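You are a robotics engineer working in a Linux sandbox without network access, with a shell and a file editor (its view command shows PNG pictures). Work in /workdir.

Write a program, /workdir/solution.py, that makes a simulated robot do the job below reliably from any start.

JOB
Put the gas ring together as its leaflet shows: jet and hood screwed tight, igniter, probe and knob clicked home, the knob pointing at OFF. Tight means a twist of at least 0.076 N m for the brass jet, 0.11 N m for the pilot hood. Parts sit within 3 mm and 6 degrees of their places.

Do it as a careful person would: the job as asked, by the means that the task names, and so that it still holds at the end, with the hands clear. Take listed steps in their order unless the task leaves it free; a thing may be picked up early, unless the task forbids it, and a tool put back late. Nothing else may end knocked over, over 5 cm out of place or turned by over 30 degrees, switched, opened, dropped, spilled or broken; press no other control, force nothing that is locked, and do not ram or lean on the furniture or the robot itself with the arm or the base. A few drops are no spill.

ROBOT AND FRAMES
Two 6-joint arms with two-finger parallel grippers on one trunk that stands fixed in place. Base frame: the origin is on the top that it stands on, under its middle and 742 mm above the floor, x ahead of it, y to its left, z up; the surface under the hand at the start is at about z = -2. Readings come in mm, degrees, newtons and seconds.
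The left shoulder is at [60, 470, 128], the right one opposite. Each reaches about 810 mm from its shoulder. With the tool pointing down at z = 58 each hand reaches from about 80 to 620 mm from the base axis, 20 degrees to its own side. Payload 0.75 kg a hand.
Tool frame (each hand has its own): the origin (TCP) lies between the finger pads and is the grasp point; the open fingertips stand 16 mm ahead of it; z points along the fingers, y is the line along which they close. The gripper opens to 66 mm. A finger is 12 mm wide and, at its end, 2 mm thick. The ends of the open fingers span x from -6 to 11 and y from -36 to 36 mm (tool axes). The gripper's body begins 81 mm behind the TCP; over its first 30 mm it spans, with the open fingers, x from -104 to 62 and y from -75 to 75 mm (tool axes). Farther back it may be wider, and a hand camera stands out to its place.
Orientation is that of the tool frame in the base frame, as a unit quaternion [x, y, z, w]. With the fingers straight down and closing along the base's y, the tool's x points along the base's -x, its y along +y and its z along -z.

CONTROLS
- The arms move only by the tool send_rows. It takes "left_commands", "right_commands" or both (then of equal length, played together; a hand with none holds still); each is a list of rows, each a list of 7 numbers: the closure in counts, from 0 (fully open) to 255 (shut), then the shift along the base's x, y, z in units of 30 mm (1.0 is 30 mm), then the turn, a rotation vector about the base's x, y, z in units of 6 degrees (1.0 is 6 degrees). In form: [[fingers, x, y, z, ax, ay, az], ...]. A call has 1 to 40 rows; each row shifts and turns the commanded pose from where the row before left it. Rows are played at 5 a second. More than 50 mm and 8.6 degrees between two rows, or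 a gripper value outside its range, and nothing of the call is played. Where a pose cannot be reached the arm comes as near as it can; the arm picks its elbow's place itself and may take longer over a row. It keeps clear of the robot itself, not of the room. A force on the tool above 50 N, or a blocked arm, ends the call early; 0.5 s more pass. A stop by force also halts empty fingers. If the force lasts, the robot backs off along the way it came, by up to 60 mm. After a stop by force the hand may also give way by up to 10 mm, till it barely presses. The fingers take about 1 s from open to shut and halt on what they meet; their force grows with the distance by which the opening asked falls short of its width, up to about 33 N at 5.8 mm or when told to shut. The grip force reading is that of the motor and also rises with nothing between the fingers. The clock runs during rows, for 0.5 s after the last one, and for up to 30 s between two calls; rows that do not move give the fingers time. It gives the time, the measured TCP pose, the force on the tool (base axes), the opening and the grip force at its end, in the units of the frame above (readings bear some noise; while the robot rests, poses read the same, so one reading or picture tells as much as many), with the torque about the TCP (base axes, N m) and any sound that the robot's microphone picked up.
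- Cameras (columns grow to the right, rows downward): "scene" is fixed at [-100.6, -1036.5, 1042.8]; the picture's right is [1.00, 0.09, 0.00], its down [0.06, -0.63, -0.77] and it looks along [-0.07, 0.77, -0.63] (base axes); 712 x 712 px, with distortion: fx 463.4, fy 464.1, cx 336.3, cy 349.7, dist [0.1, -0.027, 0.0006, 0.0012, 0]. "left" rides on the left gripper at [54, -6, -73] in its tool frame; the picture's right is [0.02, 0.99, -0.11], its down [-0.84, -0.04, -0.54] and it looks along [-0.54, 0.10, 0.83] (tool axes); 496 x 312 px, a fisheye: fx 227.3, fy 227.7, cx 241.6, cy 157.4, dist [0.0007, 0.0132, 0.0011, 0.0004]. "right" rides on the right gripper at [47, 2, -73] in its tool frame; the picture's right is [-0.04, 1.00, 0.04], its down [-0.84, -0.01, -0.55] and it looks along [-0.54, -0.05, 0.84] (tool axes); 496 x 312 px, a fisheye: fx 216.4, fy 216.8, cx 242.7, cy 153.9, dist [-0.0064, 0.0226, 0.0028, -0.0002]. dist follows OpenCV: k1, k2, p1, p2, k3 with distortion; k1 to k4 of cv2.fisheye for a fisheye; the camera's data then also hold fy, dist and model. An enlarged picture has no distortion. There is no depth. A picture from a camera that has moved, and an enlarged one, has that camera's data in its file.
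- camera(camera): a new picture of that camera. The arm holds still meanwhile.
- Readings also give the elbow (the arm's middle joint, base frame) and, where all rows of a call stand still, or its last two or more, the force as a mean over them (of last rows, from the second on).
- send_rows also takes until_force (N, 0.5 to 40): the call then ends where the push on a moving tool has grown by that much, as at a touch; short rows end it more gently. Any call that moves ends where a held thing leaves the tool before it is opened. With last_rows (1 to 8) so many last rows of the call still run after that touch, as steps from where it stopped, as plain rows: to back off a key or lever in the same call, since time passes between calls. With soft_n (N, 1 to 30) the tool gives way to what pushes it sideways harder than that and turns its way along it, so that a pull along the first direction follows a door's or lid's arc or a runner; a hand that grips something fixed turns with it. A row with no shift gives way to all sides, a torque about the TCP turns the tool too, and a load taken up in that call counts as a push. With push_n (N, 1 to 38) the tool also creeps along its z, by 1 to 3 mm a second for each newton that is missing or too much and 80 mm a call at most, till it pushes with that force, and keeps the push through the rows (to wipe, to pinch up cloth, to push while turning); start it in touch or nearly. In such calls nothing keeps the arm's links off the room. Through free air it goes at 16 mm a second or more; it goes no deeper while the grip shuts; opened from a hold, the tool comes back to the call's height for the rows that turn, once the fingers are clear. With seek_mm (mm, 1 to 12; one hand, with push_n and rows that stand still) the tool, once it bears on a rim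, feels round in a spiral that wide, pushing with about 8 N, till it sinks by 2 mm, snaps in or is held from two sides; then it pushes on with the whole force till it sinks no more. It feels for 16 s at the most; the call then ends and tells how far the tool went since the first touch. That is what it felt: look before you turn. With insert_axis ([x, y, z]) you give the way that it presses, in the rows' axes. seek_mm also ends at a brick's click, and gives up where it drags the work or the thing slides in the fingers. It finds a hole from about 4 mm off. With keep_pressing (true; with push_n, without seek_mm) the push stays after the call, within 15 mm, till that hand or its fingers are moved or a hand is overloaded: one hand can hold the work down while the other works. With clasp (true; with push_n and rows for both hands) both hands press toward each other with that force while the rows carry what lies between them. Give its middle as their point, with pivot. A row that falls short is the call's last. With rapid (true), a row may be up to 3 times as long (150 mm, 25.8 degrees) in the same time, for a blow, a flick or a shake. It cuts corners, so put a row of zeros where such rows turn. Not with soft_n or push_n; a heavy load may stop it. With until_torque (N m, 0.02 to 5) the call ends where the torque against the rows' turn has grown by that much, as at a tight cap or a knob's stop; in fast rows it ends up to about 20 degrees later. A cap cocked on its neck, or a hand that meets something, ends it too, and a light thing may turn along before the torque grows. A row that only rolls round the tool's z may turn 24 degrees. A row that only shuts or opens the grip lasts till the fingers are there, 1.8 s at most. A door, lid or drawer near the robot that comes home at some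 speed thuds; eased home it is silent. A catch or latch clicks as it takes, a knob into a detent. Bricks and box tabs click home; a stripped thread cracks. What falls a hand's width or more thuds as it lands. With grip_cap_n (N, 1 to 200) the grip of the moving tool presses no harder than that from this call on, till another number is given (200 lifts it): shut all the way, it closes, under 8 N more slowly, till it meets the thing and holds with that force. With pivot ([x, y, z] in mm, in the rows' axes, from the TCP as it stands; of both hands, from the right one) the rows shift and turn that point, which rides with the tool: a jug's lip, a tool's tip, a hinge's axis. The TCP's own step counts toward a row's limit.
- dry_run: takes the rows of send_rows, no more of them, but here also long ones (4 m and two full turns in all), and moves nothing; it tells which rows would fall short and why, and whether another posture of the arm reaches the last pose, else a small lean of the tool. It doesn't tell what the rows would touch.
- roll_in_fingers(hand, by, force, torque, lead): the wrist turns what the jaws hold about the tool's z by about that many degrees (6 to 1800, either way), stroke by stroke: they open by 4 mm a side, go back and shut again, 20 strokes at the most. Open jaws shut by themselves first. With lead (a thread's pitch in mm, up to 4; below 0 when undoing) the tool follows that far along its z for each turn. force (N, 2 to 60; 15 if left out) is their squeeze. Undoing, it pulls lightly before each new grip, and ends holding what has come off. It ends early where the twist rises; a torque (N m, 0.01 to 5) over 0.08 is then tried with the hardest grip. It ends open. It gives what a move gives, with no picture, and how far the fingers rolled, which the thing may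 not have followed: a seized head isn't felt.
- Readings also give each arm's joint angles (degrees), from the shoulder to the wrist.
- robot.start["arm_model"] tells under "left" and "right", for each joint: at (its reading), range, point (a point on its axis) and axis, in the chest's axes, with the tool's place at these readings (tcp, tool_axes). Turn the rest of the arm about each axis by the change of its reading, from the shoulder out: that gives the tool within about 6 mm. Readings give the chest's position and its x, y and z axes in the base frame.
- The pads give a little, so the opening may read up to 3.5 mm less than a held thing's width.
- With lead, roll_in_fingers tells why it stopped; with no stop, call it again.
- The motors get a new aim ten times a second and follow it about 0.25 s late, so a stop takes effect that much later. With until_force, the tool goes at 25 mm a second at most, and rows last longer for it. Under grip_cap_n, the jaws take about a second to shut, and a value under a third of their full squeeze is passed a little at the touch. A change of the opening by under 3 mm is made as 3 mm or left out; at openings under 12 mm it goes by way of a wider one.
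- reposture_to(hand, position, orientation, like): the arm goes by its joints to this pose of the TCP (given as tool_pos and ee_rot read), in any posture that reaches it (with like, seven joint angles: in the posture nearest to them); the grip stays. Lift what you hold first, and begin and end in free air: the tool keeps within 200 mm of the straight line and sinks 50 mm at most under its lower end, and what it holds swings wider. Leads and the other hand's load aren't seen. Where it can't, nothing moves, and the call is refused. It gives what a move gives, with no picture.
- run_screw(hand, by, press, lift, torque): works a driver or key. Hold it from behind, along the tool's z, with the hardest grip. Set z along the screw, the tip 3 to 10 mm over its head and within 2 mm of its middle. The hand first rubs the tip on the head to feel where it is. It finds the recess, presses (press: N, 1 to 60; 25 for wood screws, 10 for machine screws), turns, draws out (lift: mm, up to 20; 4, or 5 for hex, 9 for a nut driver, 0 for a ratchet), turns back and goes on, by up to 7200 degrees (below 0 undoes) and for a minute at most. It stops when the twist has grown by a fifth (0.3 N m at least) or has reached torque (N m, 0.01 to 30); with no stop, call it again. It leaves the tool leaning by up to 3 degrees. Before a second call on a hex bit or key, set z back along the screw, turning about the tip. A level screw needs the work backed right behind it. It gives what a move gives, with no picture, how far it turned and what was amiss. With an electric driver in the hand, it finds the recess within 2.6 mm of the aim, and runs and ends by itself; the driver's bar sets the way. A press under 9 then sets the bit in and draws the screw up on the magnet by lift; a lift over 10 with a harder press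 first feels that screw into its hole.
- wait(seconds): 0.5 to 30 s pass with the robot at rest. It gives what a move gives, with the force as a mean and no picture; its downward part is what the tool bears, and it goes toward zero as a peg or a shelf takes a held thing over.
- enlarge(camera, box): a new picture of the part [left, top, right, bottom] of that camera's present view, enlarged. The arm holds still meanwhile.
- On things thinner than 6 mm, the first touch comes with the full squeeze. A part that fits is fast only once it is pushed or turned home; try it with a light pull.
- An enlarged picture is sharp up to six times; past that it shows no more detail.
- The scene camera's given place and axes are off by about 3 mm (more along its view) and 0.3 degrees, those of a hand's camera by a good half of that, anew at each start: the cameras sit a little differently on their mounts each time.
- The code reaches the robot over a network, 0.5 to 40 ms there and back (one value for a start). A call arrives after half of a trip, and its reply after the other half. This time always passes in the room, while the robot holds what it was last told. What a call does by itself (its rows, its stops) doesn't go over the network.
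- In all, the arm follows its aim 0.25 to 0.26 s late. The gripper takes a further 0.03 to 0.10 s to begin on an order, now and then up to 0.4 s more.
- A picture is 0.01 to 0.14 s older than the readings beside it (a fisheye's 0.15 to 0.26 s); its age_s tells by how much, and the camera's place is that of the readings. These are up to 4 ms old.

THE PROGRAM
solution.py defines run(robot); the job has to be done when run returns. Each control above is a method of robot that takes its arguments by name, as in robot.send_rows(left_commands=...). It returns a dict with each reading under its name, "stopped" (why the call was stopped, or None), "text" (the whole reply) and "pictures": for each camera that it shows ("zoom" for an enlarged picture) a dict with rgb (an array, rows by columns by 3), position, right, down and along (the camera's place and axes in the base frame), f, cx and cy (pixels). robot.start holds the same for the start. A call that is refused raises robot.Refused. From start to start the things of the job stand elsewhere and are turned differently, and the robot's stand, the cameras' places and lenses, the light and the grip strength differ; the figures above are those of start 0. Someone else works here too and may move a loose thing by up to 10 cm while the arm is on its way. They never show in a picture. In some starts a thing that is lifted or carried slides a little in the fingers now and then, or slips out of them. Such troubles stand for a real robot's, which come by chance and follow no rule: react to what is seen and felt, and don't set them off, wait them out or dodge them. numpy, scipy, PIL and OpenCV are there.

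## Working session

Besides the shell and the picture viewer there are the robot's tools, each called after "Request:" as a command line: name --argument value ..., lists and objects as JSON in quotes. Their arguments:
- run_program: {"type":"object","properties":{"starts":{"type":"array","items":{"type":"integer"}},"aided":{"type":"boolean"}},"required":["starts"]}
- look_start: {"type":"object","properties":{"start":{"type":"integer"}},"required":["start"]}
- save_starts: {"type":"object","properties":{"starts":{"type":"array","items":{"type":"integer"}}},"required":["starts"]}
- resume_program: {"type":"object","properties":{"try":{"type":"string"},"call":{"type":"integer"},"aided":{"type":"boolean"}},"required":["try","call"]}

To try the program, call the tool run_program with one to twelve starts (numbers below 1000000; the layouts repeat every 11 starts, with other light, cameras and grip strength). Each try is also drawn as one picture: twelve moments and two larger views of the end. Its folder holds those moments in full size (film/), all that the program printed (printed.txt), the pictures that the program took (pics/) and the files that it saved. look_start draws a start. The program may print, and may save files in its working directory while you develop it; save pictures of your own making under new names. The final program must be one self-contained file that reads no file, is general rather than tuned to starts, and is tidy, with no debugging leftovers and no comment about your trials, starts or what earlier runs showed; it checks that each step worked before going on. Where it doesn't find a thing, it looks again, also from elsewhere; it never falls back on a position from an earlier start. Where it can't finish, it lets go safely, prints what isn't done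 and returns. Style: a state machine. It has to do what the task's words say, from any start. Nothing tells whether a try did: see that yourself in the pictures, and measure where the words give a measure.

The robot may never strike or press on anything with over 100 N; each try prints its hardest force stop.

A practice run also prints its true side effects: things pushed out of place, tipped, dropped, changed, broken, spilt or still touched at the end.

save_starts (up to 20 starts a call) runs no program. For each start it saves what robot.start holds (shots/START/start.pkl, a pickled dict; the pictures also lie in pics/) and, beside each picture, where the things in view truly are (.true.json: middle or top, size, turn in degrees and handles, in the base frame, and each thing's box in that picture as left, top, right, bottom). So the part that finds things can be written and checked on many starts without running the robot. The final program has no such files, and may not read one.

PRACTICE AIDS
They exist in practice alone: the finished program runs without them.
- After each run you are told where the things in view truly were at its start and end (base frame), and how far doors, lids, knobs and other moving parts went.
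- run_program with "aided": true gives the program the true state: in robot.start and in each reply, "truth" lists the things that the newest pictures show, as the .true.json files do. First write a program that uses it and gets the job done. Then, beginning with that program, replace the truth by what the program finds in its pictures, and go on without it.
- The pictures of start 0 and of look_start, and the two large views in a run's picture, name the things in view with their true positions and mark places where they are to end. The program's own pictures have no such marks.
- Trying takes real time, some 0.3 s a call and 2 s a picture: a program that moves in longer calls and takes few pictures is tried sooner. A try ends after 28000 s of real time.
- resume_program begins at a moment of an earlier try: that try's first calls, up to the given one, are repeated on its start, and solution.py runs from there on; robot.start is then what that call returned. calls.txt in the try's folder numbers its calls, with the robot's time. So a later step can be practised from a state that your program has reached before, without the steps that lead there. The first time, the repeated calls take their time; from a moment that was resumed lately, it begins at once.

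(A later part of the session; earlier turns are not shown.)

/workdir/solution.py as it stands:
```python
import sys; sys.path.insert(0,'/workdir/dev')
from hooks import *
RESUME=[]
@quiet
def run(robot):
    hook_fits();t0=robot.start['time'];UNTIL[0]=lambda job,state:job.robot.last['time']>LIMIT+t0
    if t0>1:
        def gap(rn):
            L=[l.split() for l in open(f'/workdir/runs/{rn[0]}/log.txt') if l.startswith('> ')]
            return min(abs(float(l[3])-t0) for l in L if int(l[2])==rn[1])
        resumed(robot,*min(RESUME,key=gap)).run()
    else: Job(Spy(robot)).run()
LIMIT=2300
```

```bash
cd /workdir && cat src/f_scene.py src/g_route.py; cat dev/hooks.py; cat tools/build.py
```

```text
# --------------------------------------------------------------- the scene

# A step of the leaflet: the part, the part that carries it, and its seat on that one.
Step = namedtuple("Step", "name base seat")
STEPS = [
    Step("jet", "body", shift(z=DECK + 14.78)),
    Step("igniter", "body", shift(-BUSH, -BUSH, DECK + 7.6)),
    Step("probe", "body", shift(BUSH, -BUSH, DECK + 7.6)),
    Step("collar", "body", shift(z=DECK + 5.7)),
    Step("dish", "body", shift(z=DECK)),
    Step("cross", "collar", shift(z=31.4)),
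    *[Step("head", "cross", shift(*peg)) for peg in circle(PEG, 16.74, 4)],
    Step("hood", "cross", shift(z=32.6)),
    *[Step("support", "body", socket) for socket in SOCKETS],
    Step("knob", "body", shift(*SPINDLE, DECK + 3.64) @ rz(90)),
]
Misfit = namedtuple("Misfit", "aside high tilt_deg turn_deg")
LARGEST_FIRST = ("dish", "cross", "collar", "support", "knob", "probe", "igniter", "head", "hood", "jet")
RACKED = {"support": 7.3, "igniter": 8.8, "probe": 8.8}  # how high their feet stand in the rack
FOUND = 0.45  # the least score of a part that counts as seen


def post(centre, radius, height):
    return np.vstack([circle(radius, 0, 16, centre), circle(radius, height, 16, centre)])


# The robot's own camera mast, shoulders and foot plates.
FIXTURES = [post((0, 0), 24, 900), post((0, 0), 46, 40),
            *[post((60, y), 72, 170) for y in (-470, 470)],
            *[box((-200, 165), (y - 108, y + 108), (0, 24)) for y in (-470, 470)]]


def grounds_at(height):
    """The colours round a part that lies that high: table, rack or body, dish."""
    return [colour for colour, lowest in ((TABLE, -np.inf), (CREAM, 4), (grey(-3, 0), DECK + 4)) if height > lowest]


class Part:
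    """A loose part: where it lies, how well it was seen, and which grasps of each arm have failed on it."""

    def __init__(self, kind, pose, score=1.0):
        self.kind, self.pose, self.score = kind, pose, score
        self.seat = None  # the step in whose seat it has been left
        self.fast = False  # screwed tight or clicked home
        self.penalties = np.zeros((2, len(kind.grasps)))

    @property
    def middle(self):
        return apply(self.pose, [self.kind.shape.middle])[0]

    @property
    def bottom(self):
        return apply(self.pose, self.kind.shape.corners)[:, 2].min()


class Scene:
    """The body, the parts that are mounted on it, the loose parts and a chart of all else."""

    def __init__(self):
        self.body = None
        self.mounted = {}  # index of a step: pose of its part on the part that carries it
        self.loose = []
        self.chart = Terrain.uncharted()
        self.set_scale(1.0)

    def set_scale(self, scale):
        self.scale, self.kinds, self.body_shape = scale, make_kinds(scale), body_shape().scaled(scale)
        self.rebuild()

    def rebuild(self):
        self.assembly = self.body_shape.scaled(1)
        for shape, pose in map(self.piece, self.mounted):
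            self.assembly.join(shape, inv(self.body) @ pose)

    @property
    def table(self):
        return self.body[2, 3]

    @property
    def centre(self):
        return apply(self.body, [self.body_shape.middle])[0]

    @property
    def todo(self):
        return [i for i in range(len(STEPS)) if i not in self.mounted]

    def base_of(self, i):
        """The step whose part carries that of step i; None stands for the body."""
        return next((k for k in self.mounted if STEPS[k].name == STEPS[i].base), None)

    def piece(self, i):
        """The shape and pose of a mounted part or of the body."""
        if i is None:
            return self.body_shape, self.body
        return self.kinds[STEPS[i].name].shape, self.piece(self.base_of(i))[1] @ self.mounted[i]

    def group(self, i):
        """A mounted part with what it carries, or the body alone: its shape and pose, and the other pieces."""
        carried = [k for k in self.mounted if i is not None and self.base_of(k) == i]
        shape, pose = self.piece(i)
        shape = shape.scaled(1)
        for other, T in map(self.piece, carried):
            shape.join(other, inv(pose) @ T)
        return shape, pose, [self.piece(k) for k in self.mounted if k != i and k not in carried]

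    def put(self, i, pose):
        """Note where a mounted part or the body is; what it carries goes along."""
        if i is None:
            self.body = level(pose)
        else:
            self.mounted[i] = inv(self.piece(self.base_of(i))[1]) @ level(pose)
            self.rebuild()

    def seat_of(self, i):
        seat = STEPS[i].seat.copy()
        seat[:3, 3] *= self.scale
        return self.piece(self.base_of(i))[1] @ seat

    def misfit(self, i, pose):
        """How a pose differs from the seat of step i."""
        kind = self.kinds[STEPS[i].name]
        error = log(inv(kind.nearest(self.seat_of(i), pose)) @ pose)
        return Misfit(norm(error[:2]), error[2], norm(error[3:5]) / DEG, 0.0 if kind.round else error[5] / DEG)

    def parts(self, name):
        return [part for part in self.loose if part.kind.name == name]

    def lacking(self, name):
        return sum(STEPS[i].name == name for i in self.todo) - len(self.parts(name))

    def screens(self, without=None):
        return [(self.assembly, self.body)] + [(p.kind.shape, p.pose) for p in self.loose if p is not without]

    def hulls(self, without=None):
        return [apply(pose, hull) for shape, pose in self.screens(without) for hull in shape.hulls]

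    def terrain(self, without=None):
        if self.body is None:
            return Terrain(self.chart, FIXTURES)
        floor = self.table if without is None else min(self.table, without.bottom)
        return Terrain(self.chart + floor, [hull + floor * UP for hull in FIXTURES] + self.hulls(without))

    def find(self, name, pictures, patches, rest, height):
        """Add the lacking parts of one name that lie in one way at one height."""
        kind = self.kinds[name]
        if self.lacking(name) <= 0:
            return
        for score, pose in detect(kind, pictures, patches + height * self.scale * UP, kind.attitudes(rest),
                                  grounds_at(height), self.screens(), 10 + 6 * self.lacking(name)):
            core = apply(pose, kind.core)
            taken = any(shape.holds(apply(inv(T), core), 1).mean() > 0.2 for shape, T in self.screens())
            if not taken and score > .38: print("   found", name, round(score, 2), log(pose)[[0, 1, 2, 5]], "OK" if score > FOUND and self.lacking(name) > 0 else "")  #DBG
            if score > FOUND and not taken and self.lacking(name) > 0:
                self.loose.append(Part(kind, pose, score))

    def review(self, pictures):
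        """Forget the loose parts that the pictures show not to be at their places."""
        for part in [part for part in self.loose if part.seat is None]:
            views = best_pictures(pictures, apply(part.pose, part.kind.shape.corners), 3)
            scores, _ = confirm(part.kind, part.pose, views, grounds_at(part.bottom - self.table), self.screens(part))
            print("   review", part.kind.name, round(part.score, 2), np.array(scores)) if scores else 0  #DBG
            if len(scores) > 1:
                part.score = np.mean(sorted(scores)[-2:])
        self.loose = [part for part in self.loose if part.score > FOUND]

    def take_stock(self, pictures):
        """Look for the parts that are not accounted for: first as they usually lie, then in any way."""
        patches = box(range(12, 700, 48), range(-660, 720, 48), (self.table,))
        bare = [all(p.share(TABLE, patch + 1.2 * PATCH) > 0.985 for p in best_pictures(pictures, patch + PATCH[::35], 2))
                for patch in patches]
        patches = patches[~np.array(bare)]
        for name in LARGEST_FIRST:
            self.find(name, pictures, patches, WORLD, RACKED.get(name, 0))
        on_body = patches[self.body_shape.holds(apply(inv(self.body), patches), 24)]
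        for where, height in ((patches, 0), (patches, RACKED["support"]), (on_body, DECK), (on_body, DECK + 7)):
            for name in LARGEST_FIRST:
                for rest in self.kinds[name].rests:
                    self.find(name, pictures, where, rest, height)

    def draw_chart(self, pictures):
        racked = [part.pose[:3, 3] + circle(45, 0, 12) for part in self.loose if part.kind.name in RACKED]
        self.chart = Terrain.carve(pictures, self.table, self.hulls(), racked)
# ------------------------------------------------------------------ routes

TWISTS = {"jet": 0.076, "hood": 0.11}  # N m
CLICKS = ("igniter", "probe", "knob")
RELAY = 5.0  # the cost of putting a part down for a new grasp

# One pick and place: the arm, its grasp (index and pose on the part), where the
# part goes, the step whose seat that is (None on the table), and whether it stays there.
Move = namedtuple("Move", "cost side style intent target seat final")


def square(kind, grasps):
    """Whether grasps are near enough to the part's axis for fastening it."""
    limit = 3.5 if kind.name in TWISTS else 22 if kind.name in CLICKS else 180
    return angle_deg(grasps[..., :3, 2], -UP) <= limit


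class Router:
    """Finds how a part can get to a seat, by way of stops where one grasp does not do."""

    def __init__(self, scene, arms, part):
        self.scene, self.arms, self.part, self.kind = scene, arms, part, part.kind
        self.terrain = scene.terrain(part)

    def holds(self, pose, wound=False):
        """For each arm and grasp: the cost of holding the part at a pose, and the best of its symmetric turns.

        With wound, that is one which leaves the wrist a long clockwise stroke.
        """
        kind = self.kind
        tools = pose @ kind.turns[:, None] @ kind.grasps
        costs = np.array([hold_costs(arm, tools, kind.opening, kind.hover, self.terrain) for arm in self.arms])
        rolls = np.array([arm.joints(tools)[..., 5] for arm in self.arms])
        return costs.min(1) + kind.costs / 2, (costs + wound * rolls).argmin(1)

    def free_spots(self):
        """Places on the table with room: two that both arms reach well, and one near the part."""
        bare = self.terrain.maps[0].reshape(Terrain.SIZE) < self.scene.table + 1
        spots = box(range(120, 520, 10), range(-520, 521, 10), [self.scene.table])
        room = cv2.distanceTransform(bare.astype(np.uint8), cv2.DIST_L2, 5)[tuple(Terrain.cells(spots).T)] * Terrain.CELL
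        room -= max(self.kind.opening / 2, norm(self.kind.shape.corners[:, :2], axis=1).max())
        reaches = np.array([norm(spots[:, :2] - arm.shoulder[:2], axis=1) for arm in self.arms])
        shared = np.maximum(reaches.max(0) - 530, 0) / 3
        near = norm(spots - self.part.middle, axis=1) / 20 + abs(reaches.min(0) - 380) / 10
        found = []
        for burden in (shared, shared, near):
            k = np.where(room > 10, np.minimum(room, 40) - burden, -np.inf).argmax()
            found += [spots[k]] * bool(room[k] > 10)
            room[norm(spots - spots[k], axis=1) < 60] = 0
        return found

    def stops(self, step):
        """Where the part can be left for a new grasp: (pose, seat, cost)."""
        scene, kind = self.scene, self.kind
        seats = [i for i in scene.todo if STEPS[i].name == kind.name and (i == step or kind.name == "support")]
        stops = [(scene.seat_of(i), i, RELAY) for i in seats]
        rests = [(WORLD, RELAY + 1)] * (kind.name != "support")
        if self.part.pose[2, 2] < 0.7:
            rests += [(rest, RELAY + 3) for rest in kind.rests if abs(rest[2, 2]) < 0.5]
        for spot, (rest, cost) in itertools.product(self.free_spots(), rests):
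            headings = rz(range(0, 360, 90)) if kind.name == "knob" and rest is WORLD else kind.attitudes(rest, 45)
            stops += [(shift(*spot) @ heading, None, cost) for heading in headings]
        return stops

    def hardest_seat(self):
        """Of like seats, the one to fill first, so that the others can serve as stops."""
        take = self.holds(self.part.pose)[0]
        seats = {i: self.scene.seat_of(i) for i in self.scene.todo if STEPS[i].name == self.kind.name}
        return max(seats, key=lambda i: ((take + self.holds(seats[i])[0]).min(), norm(seats[i][:3, 3] - self.part.middle)))

    def next_move(self, step, held=None, set_down=False):
        """The first move of the cheapest route.  held is the move whose grasp is already taken, if any."""
        kind, seat = self.kind, self.scene.seat_of(step)
        take, turns = self.holds(self.part.pose, self.part.seat == step and kind.name in TWISTS)
        take = take + self.part.penalties
        if held:
            take[:] = np.inf
            take[held.side, held.style] = 0
        finish = np.where(square(kind, kind.grasps), self.holds(seat)[0], np.inf)
        options = [] if set_down else [(take + finish, seat, step, True)]
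        if set_down or (take + finish).min() > RELAY + 2:
            stops = self.stops(step)
            leave = np.array([self.holds(pose)[0] for pose, _, _ in stops])
            fees = np.array([fee for _, _, fee in stops])
            ends = finish
            for _ in range(3):
                onward = leave + (fees + np.minimum((leave + ends).min((1, 2)), 99 if set_down else np.inf))[:, None, None]
                ends = np.minimum(finish, onward.min(0))
            options += [(take + costs, pose, index, False) for costs, (pose, index, _) in zip(onward, stops)
                        if index is None or not set_down]
        best = min(options, key=lambda option: option[0].min(), default=None)
        if best is None or np.isinf(best[0].min()):
            return None
        side, style = np.unravel_index(best[0].argmin(), take.shape)
        intent = held.intent if held else kind.turns[turns[side, style]] @ kind.grasps[style]
        return Move(best[0].min(), side, style, intent, *best[1:])
import sys,pickle,os,re,time,traceback,json
sys.path.insert(0,'/workdir/dev')
import main
from main import *
np.set_printoptions(precision=2,suppress=True,linewidth=200)
N=[0]
def draw(pic,shape,pose,screens=(),im=None,col=(0,255,255)):
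    if im is None: im=np.ascontiguousarray((255*(pic.rgb/255)**.6).astype(np.uint8))
    P,u,n=pic.samples(shape,pose,screens);t=n[:,::-1]*(1,-1)
    for a,b in zip(u-1.5*t,u+1.5*t): cv2.line(im,tuple(np.round(a*16).astype(int)),tuple(np.round(b*16).astype(int)),col,1,cv2.LINE_AA,4)
    return im
def err(A,B): return log(inv(A)@B)/np.r_[1,1,1,DEG,DEG,DEG]
main.err=err
def hook_fits():
    old=Picture.fit;oldm=Picture.match;last=[]
    def show(self,shape,r,screens,who):
        im=draw(self,shape,r.pose,screens);N[0]+=1
        cv2.putText(im,'%d %s %.2f'%(N[0],who,r.score),(4,22),0,.8,(255,255,0),2)
        cv2.imwrite('fit%03d.jpg'%N[0],im[...,::-1]);print('#%d'%N[0],end='')
    def fit(self,shape,prior,cov,start=None,screens=(),*a,**k):
        r=old(self,shape,prior,cov,start,screens,*a,**k);who=sys._getframe(1).f_code.co_name
        if who=='match': last.append((shape,r,screens))
        elif who.startswith('see') or who=='find_body_again': show(self,shape,r,screens,who)
        return r
    def match(self,*a,**k):
        last.clear();r=oldm(self,*a,**k);show(self,*[l for l in last if l[1].score==r.score][0],sys._getframe(1).f_code.co_name)
        return r
    Picture.fit=fit;Picture.match=match
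Picture.__getstate__=lambda s:{k:v for k,v in s.__dict__.items() if k not in('edge_maps','tints','clear')}
NAMES={'air collar':('collar',18.6),'burner dish':('dish',11.2),'burner cross':('cross',21.3),'burner head':('head',8.9),'pan support':('support',43.5),'brass jet':('jet',7.5),'pilot hood':('hood',6.9),'spark igniter':('igniter',26.7),'flame probe':('probe',26.7),'gas knob':('knob',10.9)}
def truth_of(start):
    import glob
    seen={}
    for f in glob.glob(f'/workdir/shots/{start}/pics/*.true.json'):
        d=json.load(open(f));d=d if isinstance(d,list) else d.get('things',d)
        for t in d: seen[(t['name'],tuple(round(x) for x in t['centre']))]=t
    return list(seen.values())
def load_truth(job,things,parts=True):
    for t in things:
        T=shift(*t['centre'])@rz(t['yaw']);s=job.scale
        if t['name']=='gas ring body':
            if not parts: job.body=T@shift(-32.6,-7.5,-27.1)
        elif t['name'] in NAMES and parts:
            n,h=NAMES[t['name']];job.loose.append(Part(job.kinds[n],T@shift(20.6*s*(n=='support'),0,-h*s)@rz(90*(n=='knob'))))
def extra(r):
    return [l for l in r['text'].split('\n') if not re.match('(time|left_|right_|chest|left joints|right joints)',l)]
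class Spy:
    def __init__(s,robot,keep=True):
        s.r=robot;s.start=robot.start;s.Refused=robot.Refused;s.n=0;s.last=robot.start;s.f=open('rec.pkl','wb') if keep else None;s.dump(('start',{},robot.start))
    def dump(s,x):
        if s.f: pickle.dump(x,s.f);s.f.flush()
    def __getattr__(s,name):
        def call(**k):
            r=getattr(s.r,name)(**k);s.n+=1;s.dump((name,k,r))
            if name!='enlarge':
                s.last=r;e=extra(r)
                if e: print('      [%d %s]'%(s.n,name),e)
            return r
        return call
def records(run):
    f=open(f'/workdir/runs/{run}/rec.pkl','rb')
    while True:
        try: yield pickle.load(f)
        except (EOFError,pickle.UnpicklingError): return
class Replay:
    Refused=RuntimeError
    def __init__(s,run): s.it=records(run);s.start=next(s.it)[2];s.n=0
    def __getattr__(s,name):
        def call(**k):
            n,_,r=next(s.it);s.n+=1;assert n==name,(n,name,s.n)
            return r
        return call
def which(robot):
    for s in range(20):
        d=pickle.load(open(f'/workdir/shots/{s}/start.pkl','rb'))
        if norm(np.subtract(d['left_tool_pos'],robot.start['left_tool_pos']))<1: return s
def quiet(f):
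    def run(robot):
        out=sys.stdout;sys.stdout=open('log.txt','w',buffering=1)
        try: f(robot)
        except SystemError: print('\n-')
        except Exception: traceback.print_exc(file=sys.stdout)
        sys.stdout=out;print(''.join(l[:200] for l in open('log.txt').readlines()[-2:]))
    return run
class P(pickle.Pickler):
    def persistent_id(s,o):
        if type(o) in(float,int,str,tuple): return None
        if isinstance(o,(Spy,Replay)): return 'robot'
        if isinstance(o,Kind): return o.name
def save_state(job,state,n):
    d=dict(job.__dict__)
    if state.__name__ not in('take_stock','calibrate'): d['pictures']=[]
    with open('state%d.pkl'%n,'wb') as f:
        pickle.dump(job.scene.scale,f);P(f).dump((d,state.__name__))
    if d['pictures']: os.link('state%d.pkl'%n,'stock%d.pkl'%n);os.remove('state%d.pkl'%n)
def load_state(robot,run,n,base='state'):
    job=Job.__new__(Job);f=open(f'/workdir/runs/{run}/{base}{n}.pkl','rb');scale=pickle.load(f);kinds=kinds_of(scale)
    class U(pickle.Unpickler):
        def persistent_load(s,i): return robot if i=='robot' else kinds[i]
    d,name=U(f).load();job.__dict__.update(d)
    if robot is not None: robot.n=n
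    return job,name
kinds_of=cache(make_kinds)
T0=time.time()
def trace(job,state):
    r=job.robot;print('>',state.__name__,r.n,r.last['time'],round(time.time()-T0));save_state(job,state,r.n)
    if UNTIL[0](job,state): raise SystemError('until')
UNTIL=[lambda job,state:False]
Job.trace=trace
def states_of(run):
    import glob
    return sorted(int(f.split('state')[-1][:-4]) for f in glob.glob(f'/workdir/runs/{run}/state*.pkl'))
def pics_of(run,first=None):
    S=states_of(run);n0=S[0] if first is None else first;job=None
    for i,(name,k,r) in enumerate(records(run)):
        n=n0+i
        if name=='enlarge' and job:
            yield n,state,job,Picture(r['pictures']['zoom'],job.arms[k['camera']=='right'])
        elif job:
            for a in job.arms: a.note(r)
        if n in S: job,state=load_state(None,run,n)
def ortho(p,T,half,res=.1):
    a=np.arange(-half,half,res);X,Y=np.meshgrid(a,-a)
    u=p.project(apply(T,np.stack([X,Y,0*X],-1).reshape(-1,3))).reshape(len(a),len(a),2).astype(np.float32)
    return cv2.remap(p.rgb,u,None,cv2.INTER_LINEAR)
def grid(ims,cols,out='/workdir/pics/m.png',size=None):
    if size: ims=[cv2.resize(i,(size,size*i.shape[0]//i.shape[1]),interpolation=cv2.INTER_AREA) for i in ims]
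    ims=list(ims)+[0*ims[0]]*(-len(ims)%cols)
    cv2.imwrite(out,np.vstack([np.hstack(ims[i:i+cols]) for i in range(0,len(ims),cols)])[...,::-1])

FIRST=[None]
Job.first_state=lambda job,state:getattr(job,FIRST[0]) if FIRST[0] else state
def resumed(robot,run,n):
    base='state' if os.path.exists(f'/workdir/runs/{run}/state{n}.pkl') else 'stock'
    job,FIRST[0]=load_state(Spy(robot),run,n,base)
    job.scene.set_scale(job.scene.scale)
    for p in job.scene.loose:
        p.kind=job.scene.kinds[p.kind.name]
        if p.penalties.shape[1]!=len(p.kind.grasps): p.penalties=np.zeros((2,len(p.kind.grasps)))
        p.__dict__.setdefault('fast',False)
    return job
import glob,sys
src='\n\n\n'.join(open(f).read().strip('\n') for f in sorted(glob.glob('/workdir/src/[a-z]_*.py')))+'\n'
open('/workdir/dev/main.py','w').write(src)
if 'final' in sys.argv:
    src=''.join(l for l in src.splitlines(True) if '#DBG' not in l);open('/workdir/solution.py','w').write(src)
compile(src,'main','exec');print(src.count('\n'),'lines')
```

```bash
cd /workdir && cat dev/full.py; ls runs | grep 026; ls runs/026_start4 | grep -v -e fit -e state | head -30; grep -n -E "skew|CHECK|PLAN" runs/026_start4/log.txt | cut -c1-170 | tail -60
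```

```text
import sys; sys.path.insert(0,'/workdir/dev')
from hooks import *
RESUME=[]
@quiet
def run(robot):
    hook_fits();t0=robot.start['time'];UNTIL[0]=lambda job,state:job.robot.last['time']>LIMIT+t0
    if t0>1:
        def gap(rn):
            L=[l.split() for l in open(f'/workdir/runs/{rn[0]}/log.txt') if l.startswith('> ')]
            return min(abs(float(l[3])-t0) for l in L if int(l[2])==rn[1])
        resumed(robot,*min(RESUME,key=gap)).run()
    else: Job(Spy(robot)).run()
026_start0
026_start1
026_start13
026_start18
026_start3
026_start4
calls.txt
film
film.png
log.txt
pics
printed.txt
rec.pkl
solution.py
stock122.pkl
stock181.pkl
63:PLAN jet 0 cost 0.4 L to 0 True lean 0 [167.97 -82.01  -6.24] [262.04 131.6   42.59]
85:PLAN jet 0 cost 0.8 L to 0 True lean 1 [261.31 131.96  42.7 ] [261.77 131.92  42.33]
96:PLAN jet 0 cost 0.8 L to 0 True lean 1 [260.7  132.14  42.06] [261.77 131.92  42.33]
107:PLAN jet 0 cost 0.8 L to 0 True lean 1 [260.94 132.92  40.97] [261.77 131.92  42.33]
122:   CHECK jet [ 0.46 -1.39  0.31  0.  ] []
124:PLAN igniter 1 cost 6.0 R to None False lean 0 [ 301.12 -167.42    3.36] [120.   -50.    -5.87]
137:PLAN igniter 1 cost 0.0 L to 1 True lean 0 [121.51 -48.68  -5.81] [288.58 150.19  35.01]
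161:   CHECK igniter [0.1  1.18 0.19 0.  ] []
163:PLAN probe 2 cost 6.4 R to None False lean 0 [ 369.59 -196.23    2.57] [120.   -50.    -6.19]
176:PLAN probe 2 cost 0.4 L to 2 True lean 1 [120.84 -46.77  -5.67] [243.94 158.76  34.69]
200:   CHECK probe [0.1  1.65 0.3  0.  ] []
202:PLAN collar 3 cost 3.0 L to 3 True lean 0 [526.62 467.82  -5.15] [262.06 132.09  33.25]
224:   CHECK collar [0.63 0.42 0.06 0.08] []
226:PLAN dish 4 cost 0.0 L to 4 True lean 0 [261.73 449.5   -5.47] [261.82 132.05  27.13]
252:   CHECK dish [ 0.28 -0.88  0.4   0.  ] [0.08]
254:PLAN cross 5 cost 0.5 L to 5 True lean 2 [431.93 398.82  -3.44] [261.66 131.74  65.76]
276:   CHECK cross [ 0.43  0.1   0.28 -0.21] [0.33]
278:PLAN head 9 cost 1.6 L to 9 True lean 1 [459.07 161.71  -5.82] [269.53 170.21  82.67]
300:   CHECK head [ 0.39 -0.4   0.21  0.  ] [ 0.33 -0.62]
302:PLAN head 6 cost 0.5 L to 6 True lean 2 [442.92 229.18  -6.22] [223.28 138.9   82.6 ]
324:   CHECK head [ 0.33 -0.43  0.31  0.  ] [ 0.33 -0.76]
326:PLAN head 7 cost 0.6 L to 7 True lean 2 [469.93  63.36  -6.26] [254.31  92.94  82.98]
348:   CHECK head [ 0.67 -0.72  0.53  0.  ] [ 0.33 -0.95]
350:PLAN head 8 cost 3.4 L to 8 True lean 20 [ 162.63 -169.67   -6.02] [301.18 123.32  83.26]
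372:   CHECK head [ 0.25 -0.57  0.22  0.  ] [ 0.33 -1.2 ]
374:PLAN hood 10 cost 1.5 L to 10 True lean 0 [455.9  303.22  -5.4 ] [262.27 131.13  99.36]
394:PLAN hood 10 cost 1.5 L to 10 True lean 0 [262.35 131.24 101.12] [262.03 131.68  99.08]
405:PLAN hood 10 cost 1.9 L to 10 True lean 1 [261.79 132.25 100.72] [262.03 131.68  99.08]
416:PLAN hood 10 cost 1.9 L to 10 True lean 1 [261.7  131.75  99.47] [262.03 131.68  99.08]
430:PLAN hood 10 cost 4.5 L to 10 True lean 1 [261.14 132.57  98.7 ] [262.03 131.68  99.08]
442:   skew -5.9 0.2831838308527362
445:   skew -1.9 -0.024503475218507296
448:   skew -0.3 -0.0669988269049793
454:   CHECK hood [0.17 0.23 0.14 0.  ] [ 0.33 -0.6 ]
456:PLAN support 12 cost 3.6 R to 12 True lean 10 [271.69 -94.9    1.99] [319.28  46.35  27.35]
478:   CHECK support [ 0.96  0.73  0.55 -0.29] [ 0.33 -0.6 ]
480:PLAN support 14 cost 5.9 R to 11 False lean 2 [ 414.51 -111.45    1.45] [173.3   72.72  26.62]
498:PLAN support 14 cost 0.0 L to 14 True lean 0 [173.83  73.45  26.78] [204.38 216.21  26.78]
520:   CHECK support [1.31 1.4  1.04 0.23] [ 0.33 -0.6 ]
522:PLAN support 13 cost 7.0 R to 11 False lean 0 [ 366.33 -105.81    1.03] [173.34  73.62  27.25]
540:PLAN support 13 cost 0.0 L to 13 True lean 0 [173.65  73.5   26.88] [347.15 185.43  26.88]
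562:   CHECK support [0.65 4.24 1.49 0.15] [ 0.33 -0.6 ]
564:PLAN support 11 cost 0.5 R to 11 True lean 2 [ 320.16 -101.94    1.7 ] [172.74  73.92  26.88]
586:   CHECK support [0.61 0.6  2.64 0.14] [ 0.33 -0.6 ]
588:PLAN knob 15 cost 8.3 R to None False lean 20 [503.6  -25.21  -6.24] [120.   -50.    -6.56]
592:PLAN knob 15 cost 8.3 R to None False lean 20 [503.27 -25.34  -5.28] [120.   -50.    -6.56]
605:PLAN knob 15 cost 0.0 L to 15 True lean 1 [120.08 -47.72  -5.5 ] [135.25 176.55  30.23]
631:   skew -0.2 0.010733565106827053
637:   CHECK knob [ 0.4   0.97  0.17 -0.34] [ 0.33 -0.6 ]
```

View /workdir/runs/026_start4/film.png

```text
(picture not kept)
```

```bash
cd /workdir && sed -n 540,640p runs/026_start4/log.txt | cut -c1-190; cat runs/026_start4/printed.txt | tail -20 | cut -c1-400
```

```text
PLAN support 13 cost 0.0 L to 13 True lean 0 [173.65  73.5   26.88] [347.15 185.43  26.88]
> approach 1493 1474.1 1924
#153   part 0.6 1.0 [ 0.07  0.15  4.08  0.22 -1.93 -2.33]
#154   part 0.67 1.0 [ 0.76 -0.13  0.03 -0.   -0.55  1.85]
> take 1501 1488.2 1932
   at part 0.3 [ 0.25 -0.25 -0.31  0.16  0.03 -0.02] [-0.6  1.7  2.2]
#155   held 0.71 8.9 [-1.36  0.1   1.06  0.04 -2.24 -0.23]
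> carry 1519 1501.3 1953
> seat 1521 1509.6 1960
#156   held 0.73 8.9 [ 0.23 -0.07  2.23  0.63  2.48  0.14]
#157   body 0.67 [-0.8   1.02  0.02  0.    0.01  0.64]
   base 0.67 [-0.09  0.08  0.   -0.    0.01  0.07]
   entry [ 0.23  0.4  17.51 -0.   -0.16 -0.05] [ 1.6 -1.   3.3]
   down [ 0.02 -0.08  0.6  -0.01 -0.12  0.07] [-1.6  2.4  9.7] set()
#158   held 0.67 8.9 [-0.51 -0.15  0.44  0.34 -0.71  0.05]
   SEAT support [1.1  0.18 0.67 0.01]
> fasten 1545 1527.0 1988
> release 1545 1527.0 1988
> check 1553 1533.1 1993
#159   body 0.64 [ 1.5  -0.92  0.    0.02 -0.02 -0.94]
   base 0.68 [ 0.01 -0.07 -0.04  0.02 -0.03 -0.04]
#160   part 0.61 1.0 [-0.56 -0.32  4.24 -0.04 -1.49  0.15]
   CHECK support [0.65 4.24 1.49 0.15] [ 0.33 -0.6 ]
> plan 1556 1534.1 1996
PLAN support 11 cost 0.5 R to 11 True lean 2 [ 320.16 -101.94    1.7 ] [172.74  73.92  26.88]
> approach 1556 1534.1 1996
#161   part 0.65 1.0 [ 6.5  -6.82 -2.19 -0.62 -1.91 -1.09]
#162   part 0.59 1.0 [-0.56  0.84 -0.28  0.44  0.53  0.23]
> take 1564 1549.7 2005
   at part 0.2 [-0.21 -0.45 -0.15 -0.21 -0.13 -0.43] [0.1 1.5 3.1]
#163   held 0.61 8.9 [ 2.04 -0.45  1.16  0.12 -5.85  0.42]
> carry 1581 1562.2 2014
> seat 1582 1565.5 2017
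#164   held 0.74 8.9 [ 0.24  0.27 -1.47 -0.24 10.27 -0.82]
#165   body 0.72 [-0.75 -0.19 -0.01 -0.   -0.01  0.3 ]
   base 0.72 [-0.   -0.02 -0.01 -0.   -0.01 -0.  ]
   entry [-0.23  0.22 17.78 -0.18 -0.09 -0.01] [ 3.3 19.2  0.2]
   down [-0.6  -0.13  0.15 -0.39  0.35  0.21] [ 2.4 13.7  6.7] set()
#166   held 0.61 8.9 [-1.06  0.09  0.76 -0.02 -0.4   0.02]
   SEAT support [ 2.07 -0.53  0.86  0.19]
> fasten 1608 1584.8 2046
> release 1608 1584.8 2046
> check 1615 1590.1 2049
#167   body 0.66 [ 0.22 -0.31 -0.42 -0.02 -0.01  0.  ]
   base 0.75 [-0.05  0.05  0.04 -0.   -0.03 -0.02]
#168   part 0.73 1.0 [-0.54  0.28  0.6  -0.14 -2.64  0.14]
   CHECK support [0.61 0.6  2.64 0.14] [ 0.33 -0.6 ]
> plan 1618 1591.1 2051
PLAN knob 15 cost 8.3 R to None False lean 20 [503.6  -25.21  -6.24] [120.   -50.    -6.56]
> approach 1618 1591.1 2052
#169   part 0.76 0.79 [ -0.34  -0.12   0.96   0.01  -0.01 -24.5 ]
> plan 1622 1601.1 2057
PLAN knob 15 cost 8.3 R to None False lean 20 [503.27 -25.34  -5.28] [120.   -50.    -6.56]
> approach 1622 1601.1 2058
#170   part 0.76 0.79 [ 0.01  0.19 -0.08  0.03 -0.02  0.05]
#171   part 0.74 0.79 [-0.13 -0.25  0.45 -0.03  0.17 -0.01]
> take 1629 1607.5 2062
   at part -0.3 [ 0.34  0.19  0.31 -0.18 -0.17  0.04] [ -9.5 -10.6  -0.1]
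#172   held 0.73 33.6 [-0.11 -0.17  0.86 -0.13  0.1  -0.13]
> carry 1646 1620.6 2073
> set_down 1649 1631.5 2082
#173   held 0.75 33.6 [-0.06 -0.02  0.11 -0.45  0.    0.11]
   set [ 1.76 -0.09  1.06 -0.   -0.25 -0.16] [ 1.5 -0.5 13.2]
> release 1661 1640.3 2091
> plan 1668 1645.7 2094
PLAN knob 15 cost 0.0 L to 15 True lean 1 [120.08 -47.72  -5.5 ] [135.25 176.55  30.23]
> approach 1668 1645.7 2094
#174   part 0.77 0.86 [-0.52 -0.44  0.05  0.15  0.43  0.63]
#175   part 0.76 0.86 [ 0.08  0.17 -0.14  0.03  0.1   0.  ]
> take 1676 1664.0 2105
   at part -0.4 [ 1.12  0.48  0.38 -0.08  0.07 -0.11] [ 0.5 -3.   3.4]
#176   held 0.74 33.6 [ 0.33  0.09  0.29  0.14 -0.05 -0.17]
> carry 1693 1677.2 2115
> seat 1695 1684.7 2122
#177   held 0.74 33.6 [-0.04 -0.02  0.07  0.04 -0.07 -0.1 ]
#178   body 0.7 [-0.04  0.09  0.09 -0.03  0.   -0.15]
   base 0.67 [ 0.02 -0.22  0.03 -0.01  0.    0.06]
   entry [-0.26 -0.34 12.58 -0.13  0.04 -0.01] [-0.5 -0.8  4. ]
   down [ 0.2  -0.15  1.82  0.2  -0.15 -0.08] [-0.2 -0.9 13.3] set()
#179   held 0.74 33.6 [ 0.05  0.    0.   -0.02  0.18 -0.02]
   SEAT knob [ 0.32  1.82  0.17 -0.06]
> fasten 1710 1694.9 2140
   press [ 0.32  1.82  0.17 -0.06] [-1.5  1.5 15. ] set()
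   press [ 0.32  1.72  0.17 -0.18] [-0.5 -2.5 22.6] set()
   press [ 0.32  1.62  0.17 -0.18] [-1.5  0.6 23.6] set()
   press [ 0.24  1.62  0.17 -0.18] [ 0.5  1.  25.2] set()
      [1715 send_rows] ['heard: snap']
   press [ 0.23  0.52  0.29 -0.18] [-0.1 -5.7 26.8] {'snap'}
#180   body 0.66 [ 0.2   0.08  0.1  -0.05  0.01  0.05]
   base 0.73 [ 0.02 -0.18  0.06 -0.02  0.01 -0.02]
#181   held 0.73 33.6 [ 0.03 -0.04 -0.09 -0.2  -0.13 -0.05]
   skew -0.2 0.010733565106827053
> release 1719 1700.6 2160
> check 1725 1706.0 2164
#182   body 0.69 [-0.15  0.36 -0.04 -0.06 -0.02 -0.07]
   base 0.72 [ 0.01 -0.24  0.09 -0.01 -0.01  0.05]
#183   part 0.71 0.79 [ 0.23 -0.33  0.97  0.15  0.09 -0.34]
   CHECK knob [ 0.4   0.97  0.17 -0.34] [ 0.33 -0.6 ]
> plan 1728 1707.0 2166
> finish 1728 1707.0 2166
The gas ring is assembled.
> finish 1728 1707.0 2166
The gas ring is assembled.
```

```bash
cd /workdir && for r in 3 13; do echo == $r; n=$(grep -n "PLAN probe" runs/026_start$r/log.txt | head -1 | cut -d: -f1); sed -n "$n,$((n+62))p" runs/026_start$r/log.txt | grep -v -E "body|base" | cut -c1-130; done
```

```text
== 3
PLAN probe 2 cost 6.8 R to None False lean 0 [ 410.77 -137.92    3.05] [150.  -10.   -5.1]
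> approach 452 493.9 854
#26   part 0.73 0.93 [-0.48 -0.31 -0.38 -0.21  0.3  -0.  ]
#27   part 0.69 0.86 [-0.05  0.18  0.26 -0.06  0.   -0.  ]
> take 459 505.1 861
   at part -0.2 [-0.35 -0.13  0.22  0.18  0.14  0.14] [2.2 1.2 4.3]
#28   held 0.72 10.5 [ 0.28  0.06 -0.73 -0.12 -0.21 -0.  ]
> carry 476 517.2 872
> set_down 478 522.1 877
#29   held 0.74 10.5 [ 0.09  0.03 -0.09  0.05 -0.04  0.  ]
   set [ 1.07  1.09  1.29  0.28 -0.37 -0.02] [ 1.5  7.3 13.2]
> release 489 529.8 884
> plan 497 536.4 888
PLAN probe 2 cost 0.4 L to 2 True lean 0 [150.28  -8.52  -3.81] [241.9  166.16  35.52]
> approach 497 536.4 888
#30   part 0.71 0.86 [ 1.02  0.3  -1.69 -0.34  0.45  0.  ]
#31   part 0.68 0.86 [-0.09 -0.13  0.6   0.   -0.06 -0.  ]
> take 505 553.5 900
   at part 0.5 [-0.67 -0.53 -0.47  0.07  0.24 -0.04] [ 0.4 -1.6  3.3]
#32   held 0.7 10.5 [ 0.39  0.16 -0.33 -0.37 -0.02 -0.  ]
> carry 521 565.1 910
> seat 523 569.1 913
#33   held 0.72 10.5 [-0.01  0.02 -0.07  0.1  -0.13  0.  ]
   entry [ 0.22 -0.72  7.81 -0.33  0.07 -0.01] [-0.4  2.   3.9]
   stuck [-0.49  0.72 -9.9 ] [ 1.8 -0.9 10.3]
   stuck [-0.38  0.63 -9.6 ] [ 3.2 -2.8 16.4]
   stuck [-0.37  0.63 -9.5 ] [ 1.5 -1.3 12.6]
   stuck [-0.27  0.36 -9.41] [ 4.  -6.3 13. ]
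   stuck [-0.07 -0.04 -9.22] [ 2.6 -2.  13. ]
   down [ 0.1   0.1   6.22 -0.33  0.09  0.12] [ 3.  -1.7 12.1] set()
#35   held 0.71 10.5 [ 0.11  0.03 -0.19  0.27 -0.05  0.  ]
   SEAT probe [0.02 6.41 0.6  0.  ]
#36   held 0.74 10.5 [ 0.02 -0.02  0.    0.13  0.01  0.  ]
   entry [-0.35 -0.57  7.98 -0.08  0.21 -0.07] [-0.3 -1.3  7.3]
   stuck [-0.43  0.72 -9.93] [ 1.2 -1.1 17.7]
   stuck [-0.43  0.72 -9.93] [-0.3 -0.1 15.6]
   stuck [-0.32  0.41 -9.63] [ 1.3 -4.4 18.6]
   stuck [-0.11  0.31 -9.5 ] [-0.4 -2.6 13.7]
   stuck [-0.11  0.31 -9.5 ] [ 1.1 -3.6 15.2]
   down [-0.11 -0.21  6.43 -0.31  0.08  0.15] [-0.9  1.8 14.2] set()
#38   held 0.71 10.5 [-0.08  0.    0.17 -0.21  0.17 -0.  ]
   SEAT probe [0.16 6.27 0.27 0.  ]
#39   held 0.72 10.5 [-0.01  0.04  0.02 -0.07  0.01 -0.  ]
   entry [-0.83  0.25  7.76 -0.16  0.2  -0.51] [0.6 0.1 3.4]
   stuck [ 0.74  1.69 -8.65] [-0.4 -1.1 22.3]
   stuck [ 0.74  1.69 -8.65] [-3.9  1.5 19.2]
   stuck [ 0.64  1.59 -8.65] [-3.8  0.3 19.2]
   stuck [ 0.65  1.58 -8.65] [-3.1 -4.  20.6]
   stuck [ 0.56  1.48 -8.58] [-2.6 -4.1 21.9]
   down [-0.21 -0.5   5.38 -0.57  0.19 -0.31] [-2.4  5.7 13.8] set()
#41   held 0.74 10.5 [ 0.06 -0.12 -0.43 -0.48  3.48 -0.01]
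   SEAT probe [0.46 5.95 3.67 0.  ]
#42   held 0.72 10.5 [-0.03  0.05 -0.03  0.41 -0.05 -0.02]
   entry [-0.54 -0.67  7.67 -0.3   0.15 -0.02] [-1.5 -0.2  7. ]
   stuck [-0.28  0.37 -9.82] [-1.3  1.2 16.6]
== 13
PLAN probe 2 cost 3.2 R to 2 True lean 10 [ 444.71 -195.56   -2.7 ] [274.97  84.65  28.95]
> approach 420 467.3 796
#27   part 0.75 0.93 [-1.81 -2.5   0.08 -0.11  0.18  0.  ]
#28   part 0.73 1.0 [-0.21 -0.07  0.74  0.25  0.11  0.  ]
> take 427 474.5 801
   at part -0.8 [ 1.    0.36  0.76 -0.   -0.1   0.27] [0.8 0.6 3.3]
#29   held 0.69 10.4 [ 0.1   0.34  0.32 -0.96  0.17  0.17]
> carry 443 486.4 811
> seat 445 491.3 816
#30   held 0.7 10.4 [-0.24 -0.01  0.42  0.31  0.25 -0.06]
   entry [ 0.88  1.68  7.18  0.24  0.13 -0.05] [ 4.  10.1  4.2]
   stuck [-1.46 -1.05 -9.21] [ 1.6  5.3 11.1]
   stuck [-0.92 -1.27 -8.65] [ 5.  10.2 14.8]
   stuck [-0.98 -1.31 -8.66] [ 2.4  3.4 11.4]
   stuck [-0.88 -1.21 -8.56] [ 5.6 10.  14.8]
   stuck [-0.7  -1.13 -8.49] [ 6.7  9.6 16.2]
   down [-0.51  0.96  5.27  0.9   0.58  0.1 ] [-0.6 -1.8 12.3] set()
#32   held 0.69 10.4 [ 0.09  0.03 -0.14  0.29 -0.05 -0.05]
   SEAT probe [1.07 5.38 1.07 0.  ]
#33   held 0.69 10.4 [-0.01 -0.03  0.03  0.1   0.06 -0.02]
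   entry [ 1.3   0.03  7.16 -0.2  -0.08  0.22] [2.6 7.2 4.5]
   stuck [-0.85 -0.24 -8.9 ] [ 4.4 10.4 11.8]
   stuck [-0.68 -0.61 -8.4 ] [ 5.9 12.9 13.8]
   stuck [-0.53 -0.68 -8.41] [ 7.4 12.2 13.2]
   stuck [-0.64 -0.57 -8.31] [ 8.4 12.9 13.4]
   stuck [-0.3  -0.63 -8.13] [ 7.8 12.4 13.8]
   down [-0.71  0.44  4.56  0.58  0.51 -0.14] [ 3.3  8.7 16.2] set()
#35   held 0.69 10.4 [ 0.08  0.02  0.04  0.13  0.61 -0.03]
   SEAT probe [0.57 4.5  0.23 0.  ]
#36   held 0.7 10.4 [-0.11 -0.03 -0.    0.07 -0.59 -0.01]
   entry [ 0.8  -0.04  7.83 -0.45 -0.26 -0.19] [ 7.4 19.   1.1]
   stuck [-0.86 -1.71 -9.25] [ 4.  12.4  9.8]
   stuck [-0.18 -1.54 -8.93] [-0.7 -0.6 11.4]
   stuck [-0.12 -1.48 -8.91] [-1.5 -3.2 10.9]
   stuck [-0.12 -1.61 -8.92] [-3.5 -5.6 10.6]
   stuck [-0.19 -1.48 -8.89] [-6.4 -8.   9.7]
   down [-1.4   1.14  5.52  1.11  0.6   0.16] [-1.3  1.1 14.2] set()
#38   held 0.68 10.4 [-0.07  0.01  0.09  0.01  0.25 -0.  ]
   SEAT probe [1.17 5.44 1.03 0.  ]
#39   held 0.68 10.4 [ 0.21  0.01 -0.26 -0.06 -0.12  0.01]
   entry [-0.27 -0.04  7.78  0.26 -0.07  0.1 ] [-1.2 -2.6  3.5]
   stuck [-0.03 -0.94 -9.33] [ 0.3  1.8 14.1]
   stuck [-0.83 -0.76 -8.85] [ 2.3  6.6 16.7]
   stuck [-0.86 -0.87 -8.87] [-1.2 -1.  10. ]
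   stuck [-0.76 -0.87 -8.87] [ 1.7  4.2 16. ]
   stuck [-0.86 -0.83 -8.86] [ 3.4  8.9 17.1]
   down [-0.06  1.2   5.86  0.68  0.34  0.01] [-3.4 -9.2 11.3] set()
#41   held 0.7 10.4 [-0.18  0.02  0.2   0.12  0.34 -0.02]
   SEAT probe [1.9  5.7  0.41 0.  ]
#42   held 0.7 10.4 [ 0.05 -0.03 -0.09  0.04 -0.04 -0.01]
   entry [ 0.45 -0.33  7.65 -0.09 -0.13 -0.31] [ 6.2 19.1  0.8]
   stuck [ -2.04  -1.2  -10.22] [ 4.1 11.5  9.5]
   stuck [ -1.96  -1.2  -10.25] [ 5.4 11.4 10.6]
```

```bash
cd /workdir && for r in 1 4; do echo == $r; n=$(grep -n "PLAN igniter" runs/026_start$r/log.txt | head -1 | cut -d: -f1); m=$(grep -n "CHECK probe" runs/026_start$r/log.txt | head -1 | cut -d: -f1); sed -n "$n,${m}p" runs/026_start$r/log.txt | grep -E "PLAN|entry|down|stuck|press|SEAT|CHECK" | cut -c1-130; done
```

```text
== 1
PLAN igniter 1 cost 5.3 L to 1 True lean 20 [367.24 -87.28   2.04] [ 64.99 201.92  34.49]
   entry [-0.3  -0.11  7.95 -0.13  0.17 -0.03] [-1.1 -1.2  4. ]
   down [-0.09 -0.25  1.95 -0.02 -0.1  -0.03] [-1.5  0.8 11. ] set()
   SEAT igniter [0.39 1.97 0.16 0.  ]
   press [0.39 1.87 0.16 0.  ] [-0.4  1.4 14.4] set()
   press [0.24 1.07 0.1  0.  ] [ 0.1  2.4 18.8] {'snap'}
   CHECK igniter [0.08 1.02 0.15 0.  ] []
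PLAN probe 2 cost 6.4 R to None False lean 0 [446.68 -87.83   1.8 ] [120.  -50.   -7.6]
> set_down 510 577.7 922
PLAN probe 2 cost 0.4 L to 2 True lean 0 [119.02 -48.12  -5.74] [111.01 206.85  34.04]
   entry [ 0.95 -0.25  8.27 -0.1  -0.29 -0.09] [-0.5 -1.1  3.3]
   down [ 0.15  0.1   0.93  0.13 -0.16 -0.01] [ 0.2  3.8 15.2] {'snap'}
   SEAT probe [0.31 0.92 0.28 0.  ]
   CHECK probe [0.32 0.59 0.28 0.  ] []
== 4
PLAN igniter 1 cost 6.0 R to None False lean 0 [ 301.12 -167.42    3.36] [120.   -50.    -5.87]
> set_down 442 535.0 870
PLAN igniter 1 cost 0.0 L to 1 True lean 0 [121.51 -48.68  -5.81] [288.58 150.19  35.01]
   entry [-0.75 -0.19  8.12 -0.27 -0.04  0.05] [ 0.6 -1.2  3.1]
   down [-0.13  0.09  2.22 -0.27 -0.03  0.02] [-1.5  2.9 11.5] set()
   SEAT igniter [0.18 1.48 0.44 0.  ]
   press [0.46 0.18 0.44 0.  ] [-0.7  0.3 15.5] {'snap'}
   CHECK igniter [0.1  1.18 0.19 0.  ] []
PLAN probe 2 cost 6.4 R to None False lean 0 [ 369.59 -196.23    2.57] [120.   -50.    -6.19]
> set_down 542 628.2 950
PLAN probe 2 cost 0.4 L to 2 True lean 1 [120.84 -46.77  -5.67] [243.94 158.76  34.69]
   entry [-0.59 -0.67  7.8  -0.03 -0.11  0.05] [ 0.  -1.3  4.3]
   down [ 0.17  0.05  4.11 -0.13 -0.23  0.14] [-1.6  1.7 10. ] set()
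   SEAT probe [0.21 4.26 0.37 0.  ]
   press [0.21 0.54 0.2  0.  ] [ 1.3 -2.4  9. ] {'snap'}
   CHECK probe [0.1  1.65 0.3  0.  ] []
```

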